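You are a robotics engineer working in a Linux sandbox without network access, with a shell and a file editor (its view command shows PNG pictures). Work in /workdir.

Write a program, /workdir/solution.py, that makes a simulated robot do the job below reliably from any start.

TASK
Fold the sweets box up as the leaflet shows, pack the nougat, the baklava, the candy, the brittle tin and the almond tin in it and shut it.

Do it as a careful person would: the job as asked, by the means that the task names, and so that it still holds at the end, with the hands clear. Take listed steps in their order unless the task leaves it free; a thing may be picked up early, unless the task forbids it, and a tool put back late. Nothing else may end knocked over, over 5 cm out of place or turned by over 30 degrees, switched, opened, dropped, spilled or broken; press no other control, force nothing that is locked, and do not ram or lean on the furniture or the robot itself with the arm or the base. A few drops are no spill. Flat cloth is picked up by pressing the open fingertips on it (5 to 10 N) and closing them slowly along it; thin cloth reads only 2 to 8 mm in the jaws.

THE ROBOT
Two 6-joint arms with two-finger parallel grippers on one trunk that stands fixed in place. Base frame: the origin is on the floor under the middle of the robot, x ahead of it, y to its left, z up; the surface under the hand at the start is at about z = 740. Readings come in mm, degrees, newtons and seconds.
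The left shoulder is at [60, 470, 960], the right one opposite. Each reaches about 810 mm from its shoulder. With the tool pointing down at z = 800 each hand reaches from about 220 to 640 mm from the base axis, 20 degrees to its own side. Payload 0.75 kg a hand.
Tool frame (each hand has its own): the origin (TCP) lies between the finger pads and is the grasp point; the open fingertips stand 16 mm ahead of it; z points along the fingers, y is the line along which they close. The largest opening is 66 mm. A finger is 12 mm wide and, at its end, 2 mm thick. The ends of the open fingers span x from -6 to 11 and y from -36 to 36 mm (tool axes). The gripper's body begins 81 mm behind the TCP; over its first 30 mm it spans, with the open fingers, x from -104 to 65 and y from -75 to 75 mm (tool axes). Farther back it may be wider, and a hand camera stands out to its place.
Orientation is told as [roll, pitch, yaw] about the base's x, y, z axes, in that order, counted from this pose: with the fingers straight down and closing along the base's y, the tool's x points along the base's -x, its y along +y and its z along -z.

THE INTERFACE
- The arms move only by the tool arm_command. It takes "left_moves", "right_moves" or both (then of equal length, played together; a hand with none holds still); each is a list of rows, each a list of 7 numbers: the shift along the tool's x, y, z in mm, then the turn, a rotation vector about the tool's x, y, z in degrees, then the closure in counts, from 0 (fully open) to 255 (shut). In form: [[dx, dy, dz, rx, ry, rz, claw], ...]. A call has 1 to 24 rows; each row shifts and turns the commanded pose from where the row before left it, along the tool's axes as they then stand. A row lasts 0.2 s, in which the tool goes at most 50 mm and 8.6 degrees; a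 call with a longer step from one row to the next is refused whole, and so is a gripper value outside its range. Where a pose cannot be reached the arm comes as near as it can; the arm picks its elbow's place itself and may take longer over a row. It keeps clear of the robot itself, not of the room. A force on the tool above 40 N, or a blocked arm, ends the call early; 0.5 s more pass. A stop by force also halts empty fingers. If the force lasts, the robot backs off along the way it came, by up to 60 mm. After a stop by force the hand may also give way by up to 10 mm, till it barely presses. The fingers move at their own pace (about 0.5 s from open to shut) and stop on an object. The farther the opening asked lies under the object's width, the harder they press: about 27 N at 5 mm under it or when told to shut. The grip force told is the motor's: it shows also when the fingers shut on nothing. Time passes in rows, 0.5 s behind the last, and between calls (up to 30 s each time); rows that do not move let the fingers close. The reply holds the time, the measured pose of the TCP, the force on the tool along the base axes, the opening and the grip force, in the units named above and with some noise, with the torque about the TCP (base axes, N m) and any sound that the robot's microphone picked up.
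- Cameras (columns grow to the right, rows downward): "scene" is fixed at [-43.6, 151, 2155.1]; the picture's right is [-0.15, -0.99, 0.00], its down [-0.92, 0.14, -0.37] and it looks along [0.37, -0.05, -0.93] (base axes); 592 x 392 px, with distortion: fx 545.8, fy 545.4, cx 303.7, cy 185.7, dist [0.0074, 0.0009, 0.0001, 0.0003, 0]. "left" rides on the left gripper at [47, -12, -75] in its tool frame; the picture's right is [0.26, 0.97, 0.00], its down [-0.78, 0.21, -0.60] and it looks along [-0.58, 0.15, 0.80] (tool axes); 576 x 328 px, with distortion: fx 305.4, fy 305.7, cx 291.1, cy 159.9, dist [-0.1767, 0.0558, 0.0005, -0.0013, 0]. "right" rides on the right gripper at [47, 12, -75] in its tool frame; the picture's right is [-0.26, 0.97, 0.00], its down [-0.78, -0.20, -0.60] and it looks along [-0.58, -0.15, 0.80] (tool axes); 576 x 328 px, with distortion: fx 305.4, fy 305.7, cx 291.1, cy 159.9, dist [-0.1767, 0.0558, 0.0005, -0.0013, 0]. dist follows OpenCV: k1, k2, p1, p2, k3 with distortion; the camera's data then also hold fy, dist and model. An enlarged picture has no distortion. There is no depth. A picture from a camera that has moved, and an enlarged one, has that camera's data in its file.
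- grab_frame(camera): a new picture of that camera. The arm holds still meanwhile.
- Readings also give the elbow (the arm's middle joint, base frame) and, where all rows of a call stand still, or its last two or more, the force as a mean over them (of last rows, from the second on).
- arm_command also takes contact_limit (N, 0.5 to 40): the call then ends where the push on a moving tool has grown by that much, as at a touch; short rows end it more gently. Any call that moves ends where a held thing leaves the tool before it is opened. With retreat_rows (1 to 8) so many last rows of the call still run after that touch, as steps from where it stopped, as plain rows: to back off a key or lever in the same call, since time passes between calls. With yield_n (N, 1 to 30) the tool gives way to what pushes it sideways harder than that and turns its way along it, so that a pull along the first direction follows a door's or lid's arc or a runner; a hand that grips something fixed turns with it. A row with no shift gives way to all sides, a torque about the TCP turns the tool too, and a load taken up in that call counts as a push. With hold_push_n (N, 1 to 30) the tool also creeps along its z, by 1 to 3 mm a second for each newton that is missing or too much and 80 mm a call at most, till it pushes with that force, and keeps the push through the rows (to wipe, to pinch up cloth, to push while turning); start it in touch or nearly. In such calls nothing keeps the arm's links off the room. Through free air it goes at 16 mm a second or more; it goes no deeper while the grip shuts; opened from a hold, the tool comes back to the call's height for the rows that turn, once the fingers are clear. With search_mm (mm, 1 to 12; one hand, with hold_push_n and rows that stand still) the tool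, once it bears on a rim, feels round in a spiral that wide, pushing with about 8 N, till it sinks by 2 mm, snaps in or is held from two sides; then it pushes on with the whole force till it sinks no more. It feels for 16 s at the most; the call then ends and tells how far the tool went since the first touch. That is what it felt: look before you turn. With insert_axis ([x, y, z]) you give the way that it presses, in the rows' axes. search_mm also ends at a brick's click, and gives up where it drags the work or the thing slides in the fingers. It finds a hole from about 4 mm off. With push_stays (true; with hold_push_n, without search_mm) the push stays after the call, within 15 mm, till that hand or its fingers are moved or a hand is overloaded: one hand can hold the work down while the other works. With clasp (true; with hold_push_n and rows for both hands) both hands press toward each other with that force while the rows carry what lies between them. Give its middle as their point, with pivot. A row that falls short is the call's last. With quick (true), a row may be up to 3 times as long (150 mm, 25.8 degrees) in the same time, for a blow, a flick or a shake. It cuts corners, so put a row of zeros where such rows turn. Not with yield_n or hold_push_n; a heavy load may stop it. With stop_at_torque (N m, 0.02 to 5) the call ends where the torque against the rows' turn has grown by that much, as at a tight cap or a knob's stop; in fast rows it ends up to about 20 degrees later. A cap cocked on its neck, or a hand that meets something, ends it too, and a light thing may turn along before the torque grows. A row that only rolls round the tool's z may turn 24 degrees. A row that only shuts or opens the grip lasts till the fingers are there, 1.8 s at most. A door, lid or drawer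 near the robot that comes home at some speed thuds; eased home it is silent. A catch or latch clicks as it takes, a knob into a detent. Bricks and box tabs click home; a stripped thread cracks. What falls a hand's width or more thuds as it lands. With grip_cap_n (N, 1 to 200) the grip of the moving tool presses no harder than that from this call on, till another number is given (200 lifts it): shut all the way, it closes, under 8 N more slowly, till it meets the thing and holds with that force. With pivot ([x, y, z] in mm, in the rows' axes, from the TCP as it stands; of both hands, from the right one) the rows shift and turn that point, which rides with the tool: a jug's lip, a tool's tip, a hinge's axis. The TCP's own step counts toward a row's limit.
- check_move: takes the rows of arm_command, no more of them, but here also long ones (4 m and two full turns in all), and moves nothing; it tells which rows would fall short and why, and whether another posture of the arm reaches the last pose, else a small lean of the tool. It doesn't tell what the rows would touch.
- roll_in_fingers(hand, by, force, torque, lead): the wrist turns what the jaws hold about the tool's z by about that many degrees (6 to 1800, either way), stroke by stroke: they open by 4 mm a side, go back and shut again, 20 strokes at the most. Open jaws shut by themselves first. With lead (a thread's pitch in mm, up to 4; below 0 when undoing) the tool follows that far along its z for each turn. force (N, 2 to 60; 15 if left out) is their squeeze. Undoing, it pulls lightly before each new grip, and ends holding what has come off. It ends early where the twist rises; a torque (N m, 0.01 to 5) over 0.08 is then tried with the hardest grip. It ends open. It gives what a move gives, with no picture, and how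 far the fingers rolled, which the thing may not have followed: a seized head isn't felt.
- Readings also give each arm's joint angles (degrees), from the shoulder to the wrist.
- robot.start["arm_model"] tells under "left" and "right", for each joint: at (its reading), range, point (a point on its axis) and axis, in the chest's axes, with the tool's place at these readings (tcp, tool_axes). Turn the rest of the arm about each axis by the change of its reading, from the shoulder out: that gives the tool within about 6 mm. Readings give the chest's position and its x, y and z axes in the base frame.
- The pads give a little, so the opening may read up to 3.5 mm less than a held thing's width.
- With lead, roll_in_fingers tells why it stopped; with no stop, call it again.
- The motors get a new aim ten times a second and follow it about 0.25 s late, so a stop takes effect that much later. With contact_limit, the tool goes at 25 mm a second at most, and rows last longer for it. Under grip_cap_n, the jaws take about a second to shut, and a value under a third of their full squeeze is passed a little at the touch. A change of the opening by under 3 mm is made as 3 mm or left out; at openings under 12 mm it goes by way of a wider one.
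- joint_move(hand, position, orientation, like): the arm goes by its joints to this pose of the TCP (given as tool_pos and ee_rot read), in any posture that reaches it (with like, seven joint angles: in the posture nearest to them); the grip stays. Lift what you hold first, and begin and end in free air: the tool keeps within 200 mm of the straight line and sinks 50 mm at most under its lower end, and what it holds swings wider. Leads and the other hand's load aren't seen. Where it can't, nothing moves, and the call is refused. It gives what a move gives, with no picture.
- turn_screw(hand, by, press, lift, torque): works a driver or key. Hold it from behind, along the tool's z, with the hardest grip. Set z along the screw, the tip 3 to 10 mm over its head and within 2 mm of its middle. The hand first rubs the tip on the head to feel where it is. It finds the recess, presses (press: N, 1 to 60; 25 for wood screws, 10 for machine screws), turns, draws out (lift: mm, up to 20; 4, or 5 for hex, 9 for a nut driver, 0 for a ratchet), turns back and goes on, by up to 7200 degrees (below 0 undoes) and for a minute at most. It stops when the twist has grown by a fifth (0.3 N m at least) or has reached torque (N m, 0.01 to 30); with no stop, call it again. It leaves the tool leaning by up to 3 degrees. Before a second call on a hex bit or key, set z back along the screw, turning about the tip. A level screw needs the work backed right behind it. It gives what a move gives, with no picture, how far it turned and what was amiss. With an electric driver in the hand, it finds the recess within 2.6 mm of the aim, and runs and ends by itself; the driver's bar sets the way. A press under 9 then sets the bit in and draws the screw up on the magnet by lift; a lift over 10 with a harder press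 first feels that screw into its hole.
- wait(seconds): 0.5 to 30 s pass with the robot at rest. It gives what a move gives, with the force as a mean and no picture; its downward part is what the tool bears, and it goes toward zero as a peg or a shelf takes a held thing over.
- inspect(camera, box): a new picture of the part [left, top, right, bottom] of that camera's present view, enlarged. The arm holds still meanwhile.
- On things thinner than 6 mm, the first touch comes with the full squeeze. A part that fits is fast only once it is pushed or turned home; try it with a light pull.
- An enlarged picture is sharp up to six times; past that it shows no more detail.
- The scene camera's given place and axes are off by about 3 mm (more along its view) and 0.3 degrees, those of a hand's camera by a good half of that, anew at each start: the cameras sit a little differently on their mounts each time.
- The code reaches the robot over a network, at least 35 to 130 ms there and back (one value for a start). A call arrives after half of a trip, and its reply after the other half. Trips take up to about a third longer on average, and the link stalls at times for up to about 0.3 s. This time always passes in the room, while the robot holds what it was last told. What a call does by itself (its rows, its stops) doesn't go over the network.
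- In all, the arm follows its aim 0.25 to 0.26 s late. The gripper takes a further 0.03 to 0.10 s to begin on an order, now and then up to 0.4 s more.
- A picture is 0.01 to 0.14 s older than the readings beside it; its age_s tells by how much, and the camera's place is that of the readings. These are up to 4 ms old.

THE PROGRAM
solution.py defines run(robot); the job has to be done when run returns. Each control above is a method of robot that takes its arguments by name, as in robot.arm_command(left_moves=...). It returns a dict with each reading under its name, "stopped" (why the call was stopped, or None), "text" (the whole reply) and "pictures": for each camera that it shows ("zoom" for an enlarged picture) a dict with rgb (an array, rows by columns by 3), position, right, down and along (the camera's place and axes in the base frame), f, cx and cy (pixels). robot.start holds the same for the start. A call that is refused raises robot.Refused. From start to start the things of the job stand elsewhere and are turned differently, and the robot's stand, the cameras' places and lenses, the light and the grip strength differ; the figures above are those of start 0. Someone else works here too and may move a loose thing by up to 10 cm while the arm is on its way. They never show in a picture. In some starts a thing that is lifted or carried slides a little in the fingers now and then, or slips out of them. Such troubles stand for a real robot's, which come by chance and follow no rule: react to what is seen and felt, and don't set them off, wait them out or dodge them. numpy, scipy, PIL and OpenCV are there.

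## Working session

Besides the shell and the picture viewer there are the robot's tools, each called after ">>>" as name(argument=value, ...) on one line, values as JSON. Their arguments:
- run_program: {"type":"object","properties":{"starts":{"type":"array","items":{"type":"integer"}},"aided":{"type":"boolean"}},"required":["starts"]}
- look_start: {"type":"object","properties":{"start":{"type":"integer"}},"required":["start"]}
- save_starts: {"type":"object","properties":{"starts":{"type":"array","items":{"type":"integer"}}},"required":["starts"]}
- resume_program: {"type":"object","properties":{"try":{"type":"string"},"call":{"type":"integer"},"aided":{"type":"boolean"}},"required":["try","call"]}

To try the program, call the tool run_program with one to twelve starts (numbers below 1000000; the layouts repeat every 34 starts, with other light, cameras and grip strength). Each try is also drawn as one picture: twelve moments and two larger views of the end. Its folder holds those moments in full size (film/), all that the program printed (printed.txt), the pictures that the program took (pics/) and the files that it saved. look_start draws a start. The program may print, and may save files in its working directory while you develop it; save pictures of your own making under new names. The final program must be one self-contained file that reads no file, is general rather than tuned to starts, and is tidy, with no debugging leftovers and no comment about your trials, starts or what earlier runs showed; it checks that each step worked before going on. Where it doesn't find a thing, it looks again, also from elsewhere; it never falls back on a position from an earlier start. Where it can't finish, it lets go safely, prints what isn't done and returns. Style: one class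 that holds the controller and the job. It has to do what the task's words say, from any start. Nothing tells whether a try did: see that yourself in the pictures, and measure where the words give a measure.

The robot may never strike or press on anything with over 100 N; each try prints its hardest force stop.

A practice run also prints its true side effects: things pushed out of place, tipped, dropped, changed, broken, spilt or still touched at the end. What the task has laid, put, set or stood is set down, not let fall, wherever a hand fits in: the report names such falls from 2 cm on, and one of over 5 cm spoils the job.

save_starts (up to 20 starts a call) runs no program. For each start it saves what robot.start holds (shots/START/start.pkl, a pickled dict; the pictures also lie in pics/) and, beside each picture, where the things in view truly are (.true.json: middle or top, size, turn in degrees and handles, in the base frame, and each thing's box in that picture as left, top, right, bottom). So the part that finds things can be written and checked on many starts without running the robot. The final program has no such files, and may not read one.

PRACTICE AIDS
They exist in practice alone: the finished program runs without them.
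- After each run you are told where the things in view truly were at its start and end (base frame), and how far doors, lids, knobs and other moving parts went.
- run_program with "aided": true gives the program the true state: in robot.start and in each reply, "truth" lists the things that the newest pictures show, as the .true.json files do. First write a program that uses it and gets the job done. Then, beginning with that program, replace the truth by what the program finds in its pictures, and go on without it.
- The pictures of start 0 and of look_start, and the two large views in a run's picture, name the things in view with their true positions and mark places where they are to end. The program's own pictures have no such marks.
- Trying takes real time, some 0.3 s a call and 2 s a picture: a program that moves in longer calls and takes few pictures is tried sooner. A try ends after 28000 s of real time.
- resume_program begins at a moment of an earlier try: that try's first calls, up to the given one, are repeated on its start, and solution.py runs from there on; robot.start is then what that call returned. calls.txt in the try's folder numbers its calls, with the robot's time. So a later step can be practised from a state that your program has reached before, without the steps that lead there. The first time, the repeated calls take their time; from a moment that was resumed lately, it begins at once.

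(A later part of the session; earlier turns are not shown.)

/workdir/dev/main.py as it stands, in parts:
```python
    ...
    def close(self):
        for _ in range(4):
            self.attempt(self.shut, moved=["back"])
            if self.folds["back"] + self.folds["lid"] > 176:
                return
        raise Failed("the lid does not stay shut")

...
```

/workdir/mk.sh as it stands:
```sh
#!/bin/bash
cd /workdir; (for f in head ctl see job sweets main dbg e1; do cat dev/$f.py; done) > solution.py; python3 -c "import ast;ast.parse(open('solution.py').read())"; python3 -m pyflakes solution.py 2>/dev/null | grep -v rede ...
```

```bash
cd /workdir; cat dev/see.py
```

```text
    # ------------------------------------------------------------------ watching the box

    def close_up(self, name, points):
        """An enlarged picture of the part of a camera's view that holds the points."""
        picture = self.lenses[name]
        if name == "scene":
            camera = given_camera(picture)
        else:
            camera = self.pose(name) @ frame(p=-TIP) @ self.mount[name]
        size = np.array(picture["rgb"].shape[1::-1], float)
        pixels = np.clip(project(picture, camera, points)[0], 0, size)
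        half = size / 2 * np.clip(((np.ptp(pixels, axis=0) + 24) / size).max(), 1 / 5, 0.98)
        middle = np.clip((pixels.min(0) + pixels.max(0)) / 2, half, size - half)
        return self.look(name, np.r_[middle - half, middle + half].astype(int).tolist())

    def corners(self, folds):
        return np.vstack([carry(self.box() @ F, np.c_[PANELS[name][3], np.zeros(len(PANELS[name][3]))])
                          for name, F in panel_frames(folds).items()])

    def balance(self, views):
        """Learn from views of the flat blank what colour the card has in each camera."""
        face = carry(self.box(), [(x, y, CARD) for x in range(-60, 61, 20) for y in range(-180, 321, 20)])
        for name in self.white:
            colours = np.vstack([view["rgb"][tuple(np.int32(pixels[seen]).T[::-1])] for view in views
                                 if view["name"] == name for pixels, seen in [project(view, self.camera(view), face)]])
            colours = colours[(colours[:, 2] > 0.7 * colours[:, 0]) & (colours[:, 0] > 100)]
            if len(colours) > 20:
                self.white[name] = np.percentile(colours, 60, axis=0)

    def prepare(self, view):
        """Add to a view its camera, its colours against those of the card, and where fingers hide the scene."""
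        colour = cv2.GaussianBlur(view["rgb"].astype(np.float32), (0, 0), 0.6) + 1
        view["camera"] = self.camera(view)
        colour /= self.white[view["name"]]
        red, green, blue = np.moveaxis(colour, 2, 0)
        dark = np.uint8((colour.max(2) < 0.36) & (blue > 0.8 * red))
        hidden = cv2.dilate(cv2.erode(dark, np.ones((6, 6), np.uint8)), np.ones((13, 13), np.uint8))
        card = np.clip(np.minimum(green / red - 0.77, 1.2 - green / red) / 0.1, 0, 1)
        view.update(tone=colour @ np.float32((0.1, 0.4, 0.5)), card=card * np.clip((green - 0.12) / 0.15, 0, 1),
                    clear=1.0 - hidden, hsv=cv2.cvtColor(colour * CARD_TINT, cv2.COLOR_RGB2HSV))
        return view

    @staticmethod
    def shown(view, frames):
        """The edges that a view should show: their points on the blank, pixels, directions off the card, weights."""
        eye, R = view["camera"][:3, 3], frames[OWNER, :3, :3]
        side = np.sign(((eye - frames[:, :3, 3]) * frames[:, :3, 2]).sum(1))[:, None]
        faces, lift = frames[:, :3, 2] * side, UP * CARD / 2 * side[OWNER]
        points = placed(frames, slice(None), POINTS + UP * CARD / 2)
        ray = (points - eye) / np.linalg.norm(points - eye, axis=1, keepdims=True)
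        out = np.einsum("nij,nj->ni", R, NORMALS)
        along = np.cross(R[:, :, 2], out)
        aside = np.cross(along, ray) * -side[OWNER]
        aside /= np.linalg.norm(aside, axis=1, keepdims=True)
        behind, panel = first_hit(frames, eye, points + 3.5 * aside)
        steep, cut_face = -(faces[OWNER] * ray).sum(1), CUT * np.clip(-3 * (faces[OWNER] * aside).sum(1) - 0.6, 0, 1)
        flush = ((faces[panel] * faces[OWNER]).sum(1) > 0.9) & (behind * steep < 6)
        bare, over_card = np.isinf(behind), np.isfinite(behind) & (behind > 3) & ~flush
        weight = np.r_[(bare + 0.7 * over_card) * np.clip(8 * steep - 0.4, 0, 1), 0.7 * over_card * cut_face]
        keep = np.flatnonzero(weight > 0)
        index, sense = keep % len(OWNER), np.where(keep < len(OWNER), 1, -1)[:, None]
        local = POINTS[index] + UP * CARD / 2 + lift[index] * sense
        points = placed(frames, index, local)
        (pixels, ahead), (seen, _) = project(view, view["camera"], np.stack([points, points + along[index]]))
        across = (ahead - pixels)[:, ::-1] * (-1, 1) * side[OWNER[index]] * sense
        length = np.linalg.norm(across, axis=1) + 1e-9
        return [part[seen] for part in (index, local, pixels, across / length[:, None], weight[keep] * length)]

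    @staticmethod
    def edginess(view, pixels, across, span):
        """How sharply card ends at the pixels, and whether they are in plain sight."""
        def read(key, steps):
            at = np.float32(pixels + steps * span * across).reshape(-1, len(across), 2)
            return cv2.remap(view[key], at, None, cv2.INTER_LINEAR, borderMode=cv2.BORDER_REPLICATE)

        far_in, inner, outer, far_out = (read("tone", k) for k in (-3, -1, 1, 3))
        drop = inner - outer
        slope = np.minimum(abs(far_in - inner), abs(outer - far_out))
        strength = (np.maximum(drop, -0.5 * drop) - slope) / (0.4 + 0.6 * np.maximum(inner, outer))
        return np.maximum(strength, 0) * read("card", -1.5), read("clear", 0)

    def likeness(self, views, folds):
        """For each panel, how well it explains the views at these angles, and how much of it they should show."""
        frames, total = frames_at(self.place, folds), np.zeros((2, len(PANELS)))
        for view in views:
            index, _, pixels, across, weight = self.shown(view, frames)
            if len(index):
                strength, clear = (part[0] for part in self.edginess(view, pixels, across, 1.5))
                total += [np.bincount(OWNER[index], weight * clear * k, len(PANELS)) for k in (np.tanh(strength / 0.2), 1)]
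        return total

    def shift_box(self, views, reach, step, turns):
        """Search round the box's place for where its edges fit best."""
        grid, best = np.arange(-reach, reach + 0.1, step), (-np.inf, None)
        shifts = np.array([(x, y, 0) for x, y in product(grid, grid)])
        for angle in turns:
            place, score = self.place + (0, 0, angle), -np.linalg.norm(shifts, axis=1) / 20
            frames = frames_at(place, self.folds)
            for view in views:
                index, local, _, across, weight = (part[::2] for part in self.shown(view, frames))
                if len(index):
                    pixels, seen = project(view, view["camera"], placed(frames, index, local) + shifts[:, None])
                    strength, clear = self.edginess(view, pixels, across, max(1.5, 0.55 * step))
                    score = score + (weight * clear * seen * (np.tanh(strength / 0.3) - 0.2)).sum(1)
            best = max(best, (score.max(), place + shifts[score.argmax()]), key=lambda b: b[0])
        self.place = best[1]

    def try_angles(self, views, options):
        """Take the best of the options, each a change to the angles of some panels."""
        def merit(option):
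            found, expected = self.likeness(views, {**self.folds, **option}).sum(1)
            return found - 0.35 * expected - min(12, sum(abs(a - self.folds[n]) for n, a in option.items()) / 2)

        self.folds.update(max([{}] + options, key=merit))

    def locked(self):
        return self.folds["front"] > 84 and self.folds["rim"] + self.folds["inner"] > 165

    def loose(self):
        """The panels whose angles are open: all but those that the locked front wall holds."""
        return [name for name in list(PANELS)[1:] if name == "front" or not (name in LOCKED and self.locked())]

    def refine(self, views, reach):
        """Fit place and angles to the edges within reach pixels."""
        names = [name for name in self.loose() if self.folds[name] or self.folds[PANELS[name][0]]]
        offsets, matches = np.arange(-reach, reach + 0.1, 0.5), []
        for view in views:
            index, local, pixels, across, weight = self.shown(view, frames_at(self.place, self.folds))
            if len(index):
                strength, clear = self.edginess(view, pixels + offsets[:, None, None] * across, across, 1.0)
                likely = strength * np.exp(-(offsets / reach) ** 2 / 2)[:, None]
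                i, k = np.arange(len(index)), likely[1:-1].argmax(0) + 1
                a, b, c = strength[k - 1, i], strength[k, i], strength[k + 1, i]
                at = offsets[k] + 0.5 * np.clip(0.5 * (a - c) / np.minimum(a - 2 * b + c, -1e-4), -1, 1)
                weight *= clear.min(0) * np.clip((b - 0.04) / 0.2, 0, 1) * (b >= np.maximum(a, c))
                matches.append((view, index, local, pixels + at[:, None] * across, across, np.sqrt(weight)))
        start = np.r_[self.place, [self.folds[name] for name in names], np.zeros(3 * len(matches))]
        scale = np.r_[10, 10, 5, np.full(len(names), 1.0), np.tile((0.04, 0.04, 0.1), len(matches))]

        def misfit(x):
            parts, frames = [(x - start) / scale], frames_at(x[:3], {**self.folds, **dict(zip(names, x[3:]))})
            for match, (*tilt, bloom) in zip(matches, x[3 + len(names):].reshape(-1, 3)):
                view, index, local, pixels, across, weight = match
                seen = project(view, view["camera"] @ frame(spin((*tilt, 0))), placed(frames, index, local))[0]
                miss = ((seen - pixels) * across).sum(1) + bloom
                parts.append(weight * miss / (1 + (3 * miss / reach) ** 2) ** 0.35)
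            return np.concatenate(parts)

        x = least_squares(misfit, start, x_scale=scale, max_nfev=6).x
        self.place, self.folds = x[:3], {**self.folds, **dict(zip(names, x[3:]))}

    def options(self, name):
        """The angles at which a panel, with those that hang on it, may be found."""
        if name == "front":
            return [{"front": a, "rim": b / 8, "inner": b} for a in range(0, 96, 4) for b in range(0, 130, 4)]
        if name == "back":
            return [{"back": a, "lid": b - a} for a in range(0, 100, 4) for b in np.arange(a - 9, a + 100, 1.5)]
        if name[0] == "side" and self.folds["front ear", name[1]] < 15:
            return [{name: a, ("front ear", name[1]): b, ("back ear", name[1]): b}
                    for a in range(0, 112, 2) for b in (0, -12, -24)]
        if name == "inner" and self.folds["front"] > 20:
            return [{"rim": a, "inner": b} for a in range(0, 96, 8) for b in range(0, 140, 4)]
        return [{name: a} for a in range(-64 * ("ear" in name[0]), 126, 2)]

    def track(self, views, moved):
        """Bring place and angles up to date with the views; tells the share of the outline that fits."""
        self.shift_box(views, 6, 1.5, np.arange(-2, 2.1, 0.5))
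        for name in set(moved) & set(self.loose()):
            self.try_angles(views, self.options(name))
        for reach in (5, 3):
            self.refine(views, reach)
        for number, name in enumerate(PANELS):
            found, expected = self.likeness(views, self.folds)[:, number]
            if name in self.loose() and name != "rim" and found < 0.55 * expected - 5:
                self.try_angles(views, self.options(name) if name != "lid" else self.options("back"))
        for reach in (4, 2.5):
            self.refine(views, reach)
        found, expected = self.likeness(views, self.folds).sum(1)
        return found / (expected + 1)

    def observe(self, moved=()):
        """Look at the box from four sides, and bring its place, its angles and the sweets' places up to date."""
        before, packed = self.place, [name for name, place in self.sweets.items() if self.in_box(place)]
        for enough in (0.42, 0.36, 0.3):
            points, views = np.r_[self.corners(self.folds), self.corners({})], []
            for go in (self.stand_by, self.step_aside):
                go()
                views += [self.prepare(self.close_up(hand, points)) for hand in HANDS]
            self.views = views  #dev
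            if self.locate(views, moved, enough):
                break
            moved = self.loose()
        else:
            raise Failed("the box cannot be made out")
        for name, last in self.sweets.items():
            place, miss = self.sight(views, name, 140)
            if miss < 1.9 and np.linalg.norm((place - last)[:2]) > 20:
                self.sweets[name] = place
            elif name in packed:
                self.sweets[name] = self.carried(last, before, self.place)

    def locate(self, views, moved, enough):
        """Find the box near its last place or else farther off; tells whether enough of its outline fits."""
        place, folds = self.place, self.folds
        best = (enough, place, folds)
        for reach, step, turns, doubt in ((15, 2.5, range(-5, 6), 0), (130, 6, range(-44, 45, 4), 0.07)):
            if best[0] < 0.5:
                self.place, self.folds = place, dict(folds)
                self.shift_box(views, reach, step, turns)
                share = self.track(views, moved) - doubt
                print(f'  share {share:.2f}')  #dev
                best = max(best, (share, self.place, self.folds), key=lambda b: b[0])
        share, self.place, self.folds = best
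        return share > enough

    def lies_flat(self, hand):
        """Whether a hand's camera shows the box on the table near its last place."""
        views, place = [self.prepare(self.close_up(hand, self.corners({})))], self.place
        self.shift_box(views, 24, 3, np.arange(-8, 8.1, 1))
        self.shift_box(views, 2, 1, (-0.5, 0, 0.5))
        found, expected = self.likeness(views, self.folds).sum(1)
        print(f'  flat {found / (expected + 1):.2f} {expected:.0f}', self.place - place)  #dev
        self.views = views; self.keep('flat', views=views, place=place, folds=dict(self.folds), sweets=dict(self.sweets))  #dev
        if found < 0.33 * expected:
            self.place = place
        return found >= 0.33 * expected
```

```bash
cd /workdir; cat dev/sweets.py
```

```text
    # ------------------------------------------------------------------ the sweets

    @staticmethod
    def tinted(view, low, high, pale, dull, glare=False):
        """The pixels of a view that lie within a range of shades; where glare is allowed for, paler ones count too."""
        hue, saturation, value = np.moveaxis(view["hsv"], 2, 0)
        vivid = (saturation > pale) & (saturation + value / 2 > dull) | glare & (saturation > 0.09) & (value > 0.85)
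        return cv2.medianBlur(np.uint8(((hue - low) % 360 < high - low) & vivid & (saturation * value > 0.085)), 3)

    def beside_box(self, view):
        """The pixels of a view that are well clear of the box."""
        frames, mask = frames_at(self.place, self.folds)[CHART[tuple(FACE.T)]], np.zeros_like(view["tone"], np.uint8)
        points = np.einsum("nij,nj->ni", frames[:, :3, 1::-1], FACE / 2 - 200) + frames[:, :3, 3]
        pixels, seen = project(view, view["camera"], points)
        mask[tuple(np.int32(pixels[seen]).T[::-1])] = 1
        return cv2.dilate(mask, np.ones((25, 25), np.uint8)) == 0

    def patch(self, view, name, spot, held):
        """How far a sweet's patch round a spot reaches in all directions, and the pixels to the mm there."""
        size = view["f"] / ((spot - view["camera"][:3, 3]) @ view["camera"][:3, 2])
        mask, light = self.tinted(view, *SWEETS[name].shades, self.beside_box(view)), view["hsv"][..., 2]
        if held and mask.any():
            mask &= light > 0.55 * np.percentile(light[mask > 0], 60)
        found = np.argwhere(mask)[:, ::-1]
        found = found[np.linalg.norm(found - project(view, view["camera"], spot)[0], axis=1) < 58 * size]
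        if size < 0 or len(found) < 400 * size ** 2:
            return None
        labels = cv2.connectedComponents(cv2.dilate(mask, None, iterations=int(2 * size)))[1][found[:, 1], found[:, 0]]
        return view, (found[labels == np.bincount(labels).argmax()] @ COMPASS).max(0), size

    def sight(self, views, name, reach=np.inf, height=0.0):
        """Where the views show a sweet within reach of its last place, and by how many mm its outline misses."""
        votes, sweet = 0, SWEETS[name]
        for view in views:
            pixels, seen = project(view, view["camera"], GROUND + (14 + height) * UP)
            shades = self.tinted(view, *sweet.shades, self.beside_box(view))
            tint = self.tinted(view, *sweet.mark) + 0.4 * (reach < np.inf) * shades
            votes = votes + sample(tint, pixels) * seen
        votes = cv2.blur(votes, (7, 7)) - 2.5 * cv2.blur(votes, (25, 25))
        votes *= (cv2.blur(np.float32(self.bare), (25, 25)) > 0.35) & (GROUND[..., 0] < 800)
        for other, place in self.sweets.items():
            away = np.linalg.norm(GROUND[..., :2] - place[:2], axis=2)
            votes *= away < reach if other == name else away > 30 * (sweet.shades[0] < 0 > SWEETS[other].shades[0])
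        spot = GROUND.reshape(-1, 3)[votes.argmax()]
        patches = [p for view in views for p in [self.patch(view, name, spot + (12 + height) * UP, height > 0)] if p]
        if votes.max() < 0.12 or not patches:
            return None, np.inf

        def misfit(place):
            points = carry(on_table(place, height or CARD * self.in_box(spot)), sweet_corners(name))
            miss = np.concatenate([((project(view, view["camera"], points)[0] @ COMPASS).max(0) - extent - 0.5) / size
                                   for view, extent, size in patches])
            return np.where(miss > 0, 1.5 * np.log1p(abs(miss) / 1.5), miss)

        yaws = (0,) if sweet.round else (0, 45, 90, 135)
        fit = min((least_squares(misfit, (*spot[:2], yaw)) for yaw in yaws), key=lambda f: f.cost)
        return fit.x, np.sqrt(np.mean(fit.fun ** 2))

    @staticmethod
    def carried(place, before, after):
        """Where a thing comes to lie when what it lies on moves from before to after."""
        at = carry(on_table(after) @ inverse(on_table(before)), (*place[:2], TABLE))
        return np.r_[at[:2], place[2] + after[2] - before[2]]

    def hand_for(self, name):
        """The hand on whose side a sweet lies; between the arms, the one on whose side it belongs."""
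        y = self.sweets[name][1] if name in self.sweets else 0
        return "left" if y + 150 * np.sign(SWEETS[name].slot[1]) > 0 else "right"

    def look_down(self, hand, spot, distance, tries=0):
        """A view of a spot on the table, from as nearly above it as the hand can take one."""
        things, other = self.standing(self.folds) + self.lying(), self.balls(OTHER[hand])

        def merit(M):
            slack = self.slack(hand, [M])
            balls = hand_balls(hand, M, OPEN) if slack > 0 else None
            room = -99 if balls is None else min(self.room(balls, things), room_between(balls, other) - 10)
            steep = -(M @ self.mount[hand])[2, 2]
            return min(2 * slack, room, 16) + 12 * steep - abs(self.solve(hand, M)[5]) / 40 + self.whim(tries)

        M = max((self.viewpoint(hand, np.r_[spot[:2], TABLE + 15], distance, lean(*angles))
                 for angles in product(range(0, 360, 30), (0, 15, 30), (0, 90, 180, 270))), key=merit)
        self.travel(hand, M, OPEN)
        self.move(hand, rest=1)
        return self.prepare(self.look(hand))

    def search(self, name, views=()):
        """Find a sweet: in the views given, in the scene camera's, then all over the table from the hands."""
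        own = self.hand_for(name)
        spots = [(own, 400, 380), (own, 580, 330), (own, 420, 0), (own, 330, 520), (own, 560, 520), (own, 600, 130),
                 (OTHER[own], 400, 380), (OTHER[own], 580, 330), (OTHER[own], 450, 540)]
        looks = [lambda: views, lambda: [self.prepare(self.look("scene"))]]
        looks += [lambda h=h, x=x, y=y: [self.look_down(h, (x, y * SIDE[h]), 360)] for h, x, y in spots]
        for look in looks:
            for view in look():
                place, miss = self.sight([view], name)
                if miss < 2.1:
                    print('found', name, view['name'], place, round(miss, 1))  #dev
                    self.sweets[name] = place
                    return
        raise Failed(f"the {name} is nowhere to be seen")

    def examine(self, name):
        """Take a close look at a sweet, wherever it has got to."""
        for tries in range(5):
            last = self.sweets[name]
            view = self.look_down(self.hand_for(name), last, 200, tries)
            place, miss = self.sight([view], name, 150)
            self.seen_sweet(view, name, place, miss)  #dev
            if miss > 3.5:
                self.search(name)
                continue
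            self.sweets[name] = place
            if np.linalg.norm((place - last)[:2]) < 25:
                return
        raise Failed(f"the {name} cannot be made out")

    def grips(self, name, place, tilt, turns, things):
        """Ways to have the fingers on a sweet at a place, as (merit, pose), best first."""
        sweet, hand, found = SWEETS[name], self.hand_for(name), []
        height = (CARD if self.in_box(place) else 0) + 7 + 4.5 * abs(sin(tilt))
        for yaw in range(0, 360, 15) if sweet.round else turns:
            R = turn(2, yaw) @ turn(0, tilt) @ axes(-UP, (1, 0, 0))
            M = on_table(place) @ frame(R, R[:, 2] * (6, 6, 0) + height * UP)
            poses = [M, M @ frame(p=(0, 0, -30)), M @ frame(p=(0, 0, -65))]
            slack = self.slack(hand, poses + [frame(p=22 * UP) @ M])
            if slack > 1.5:
                opening = sweet.size[yaw // 90 % 2] + (5 if self.in_box(place) else 10)
                room = min(self.room(hand_balls(hand, X, opening), things) for X in poses)
                roll = abs(self.solve(hand, M)[5])
                found.append((min(2 * slack, 2 * room, 16) + min(room, 30) / 10 - roll / 100, M, opening))
        return sorted(found, key=lambda o: -o[0])

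    def in_box(self, place):
        return abs(carry(inverse(self.box()), (*place[:2], TABLE))).max() < 84

    def transfer_plan(self, name, goal, turns):
        """The best way to take a sweet to a goal, as (merit, pose at the pick, pose at the goal, opening)."""
        things, best = self.standing(self.folds) + self.lying(name), (-np.inf, None, None, None)
        for twist, tilt, across in product((0, 12, -12, 20, -20), sorted(range(-48, 49, 8), key=abs), turns):
            cost = abs(tilt) / 8 + abs(twist) / 4 - across / 45
            if best[0] > 19 - cost or twist and (best[0] > 5 or SWEETS[name].round):
                continue
            picks, drops = (self.grips(name, place, tilt, (across, across + 180), things)
                            for place in (self.sweets[name] + (0, 0, twist), goal))
            if picks and drops:
                merit = min(picks[0][0], drops[0][0]) - cost + self.whim()
                best = max(best, (merit, picks[0][1], drops[0][1], drops[0][2]), key=lambda b: b[0])
        return best

    def free_spots(self, name, zone):
        """Places on the bare table, clear of the zone and the other sweets, nearest first."""
        hand = self.hand_for(name)
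        bare = cv2.distanceTransform(self.bare, cv2.DIST_L2, 5) * GRID[1]
        spots = [np.array([x, y * SIDE[hand]], float) for x in range(300, 600, 25) for y in range(250, 560, 25)]
        spots = [p for p in spots if bare[int(p[0] / GRID[1]), int((p[1] + 750) / GRID[1])] > 55
                 and cv2.pointPolygonTest(zone, tuple(p), True) < -85
                 and all(np.linalg.norm(p - q[:2]) > 95 for n, q in self.sweets.items() if n != name)]
        return sorted(spots, key=lambda p: np.linalg.norm(p - self.sweets[name][:2]) + abs(p[0] - 440))

    def zone(self, places):
        """The ground that the flat blank covers at the places."""
        rim = np.array([e[1] for e in self.edges])
        return cv2.convexHull(np.float32(np.vstack([carry(on_table(p), rim)[:, :2] for p in places])))

    def set_aside(self, name, zone):
        """Move a sweet to a free spot, turned so that it is easy to pack."""
        self.examine(name)
        for enough, spot in product((4, -2), self.free_spots(name, zone)[:12:3]):
            if self.transfer_plan(name, (*spot, 90), (0, 90))[0] > enough:
                return self.transfer(name, np.r_[spot, 90], (0, 90))
        raise Failed(f"there is no place to put the {name} aside")

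    def correction(self, name, hand, expected, height=0.0):
        """The move that takes a sweet from where it should be to where the hand's camera sees it, if it does."""
        self.sweets[name] = expected
        view = self.prepare(self.look(hand))
        place, miss = self.sight([view], name, 40 if height else 130, height)
        self.seen_sweet(view, name, place, miss, height)  #dev
        if miss > 3:
            return None
        twist = 0 if SWEETS[name].round else wrap(2 * (place[2] - expected[2])) / 2
        return on_table(np.r_[place[:2], expected[2] + twist]) @ inverse(on_table(expected))

    def pick_up(self, name, pick, opening):
        """Close the fingers on a sweet and lift it; after some trouble, a sweet that is hard to see is felt for."""
        hand = self.hand_for(name)
        self.travel(hand, pick @ frame(p=(0, 0, -60)), opening, lowest=60)
        self.move(hand, pick @ frame(p=(0, 0, -32)), step=12, rest=1)
        shift = self.correction(name, hand, self.sweets[name])
        if shift is None and self.troubles:
            shift = np.eye(4)
        if shift is None or abs((shift @ pick - pick) * (60, 60, 60, 1)).max() > 14:
            raise Failed(f"the {name} is not where it was")
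        pick = shift @ pick
        self.move(hand, pick @ frame(p=(0, 0, -20)), step=8)
        self.settle(hand)
        self.move(hand, pick, step=6)
        for _ in range(4):
            self.move(hand, opening=0, grip=6, rest=5)
            if self.reply[hand + "_finger_force"] > 3:
                break
        self.rep(f'grip {self.reply[hand + "_finger_force"]}', hand)
        self.move(hand, frame(p=12 * UP) @ pick, pick @ frame(p=(0, 0, -40)), step=10)

    def set_down(self, name, hand, goal, drop, opening):
        """Carry the held sweet to a goal, allow for how it sits in the fingers, and let go once it lies there."""
        above = frame(p=8 * UP) @ drop @ frame(p=(0, 0, -60 if self.in_box(goal) else -25))
        if self.width(hand) > 25:
            self.travel(hand, above, 0, lowest=45, load=name)
        if self.width(hand) < 25:
            raise Failed(f"the {name} slipped out")
        self.move(hand, frame(p=26 * UP) @ drop, step=10, rest=1)
        self.settle(hand)
        shift = self.correction(name, hand, np.array(goal, float), 26 + CARD * self.in_box(goal))
        if shift is not None and abs((shift @ drop - drop) * (60, 60, 60, 1)).max() < 20:
            drop = inverse(shift) @ drop
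            self.move(hand, frame(p=22 * UP) @ drop, step=3)
        self.move(hand, drop, step=5)
        self.move(hand, drop, force=-2 * UP)
        self.rep('set', hand)
        self.move(hand, opening=opening, force=-1 * UP, grip=200, rest=1)
        self.move(hand, frame(p=15 * UP) @ drop, above, step=10)

    def transfer(self, name, goal, turns):
        """Pick a sweet up and set it down at a goal, or else back where it was."""
        hand, origin = self.hand_for(name), self.sweets[name]
        merit, pick, drop, opening = self.transfer_plan(name, goal, turns)
        print('transfer', name, round(merit, 1), pick is not None and pick[:3, 2], drop is not None and drop[:3, 2])  #dev
        if merit < -5:
            raise Failed(f"the {name} cannot be reached")
        self.pick_up(name, pick, opening if self.in_box(origin) else OPEN)
        try:
            self.set_down(name, hand, goal, drop, opening)
        except Failed:
            if self.opening(hand) == 0 and self.width(hand) > 25:
                self.set_down(name, hand, origin, pick, opening)
            raise
```

```bash
cd /workdir; sed -i 's/self.folds\["back"\] + self.folds\["lid"\] > 176/self.folds["back"] + self.folds["lid"] > 172/' dev/main.py; ./mk.sh; grep -n '> 172' solution.py; cat last.sh v.sh; ls runs | tail -12
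```

```text
2004:            if self.folds["back"] + self.folds["lid"] > 172:
#!/bin/bash
# last.sh 'grep pattern' [width] [run] : short logs of the newest runs
cd /workdir; n=${3:-$(ls runs | sed 's/_.*//' | sort | tail -1)_*}; for d in runs/$n; do echo == $d; grep -E "${1:-.}" $d/o.txt | sed -E 's/ +/ /g; s/\[ /[/g; s/\. / /g; s/\.\]/]/g' | cut -c1-${2:-150}; done; date
#!/bin/bash
# v.sh RUN FROMPATTERN [width] [exclude] [count]
sed -E 's/ +/ /g; s/\[ /[/g; s/\. / /g; s/\.\]/]/g; s/ \]/]/g' /workdir/runs/$1/o.txt | sed -n "/$2/,\$p" | grep -v -E "${4:-share|down x|shut x}" | cut -c1-${3:-150} | head -${5:-400}
057_start18
058_start3
059_start10
059_start11
059_start12
059_start13
059_start35
059_start36
059_start40
059_start7
059_start8
059_start9
```

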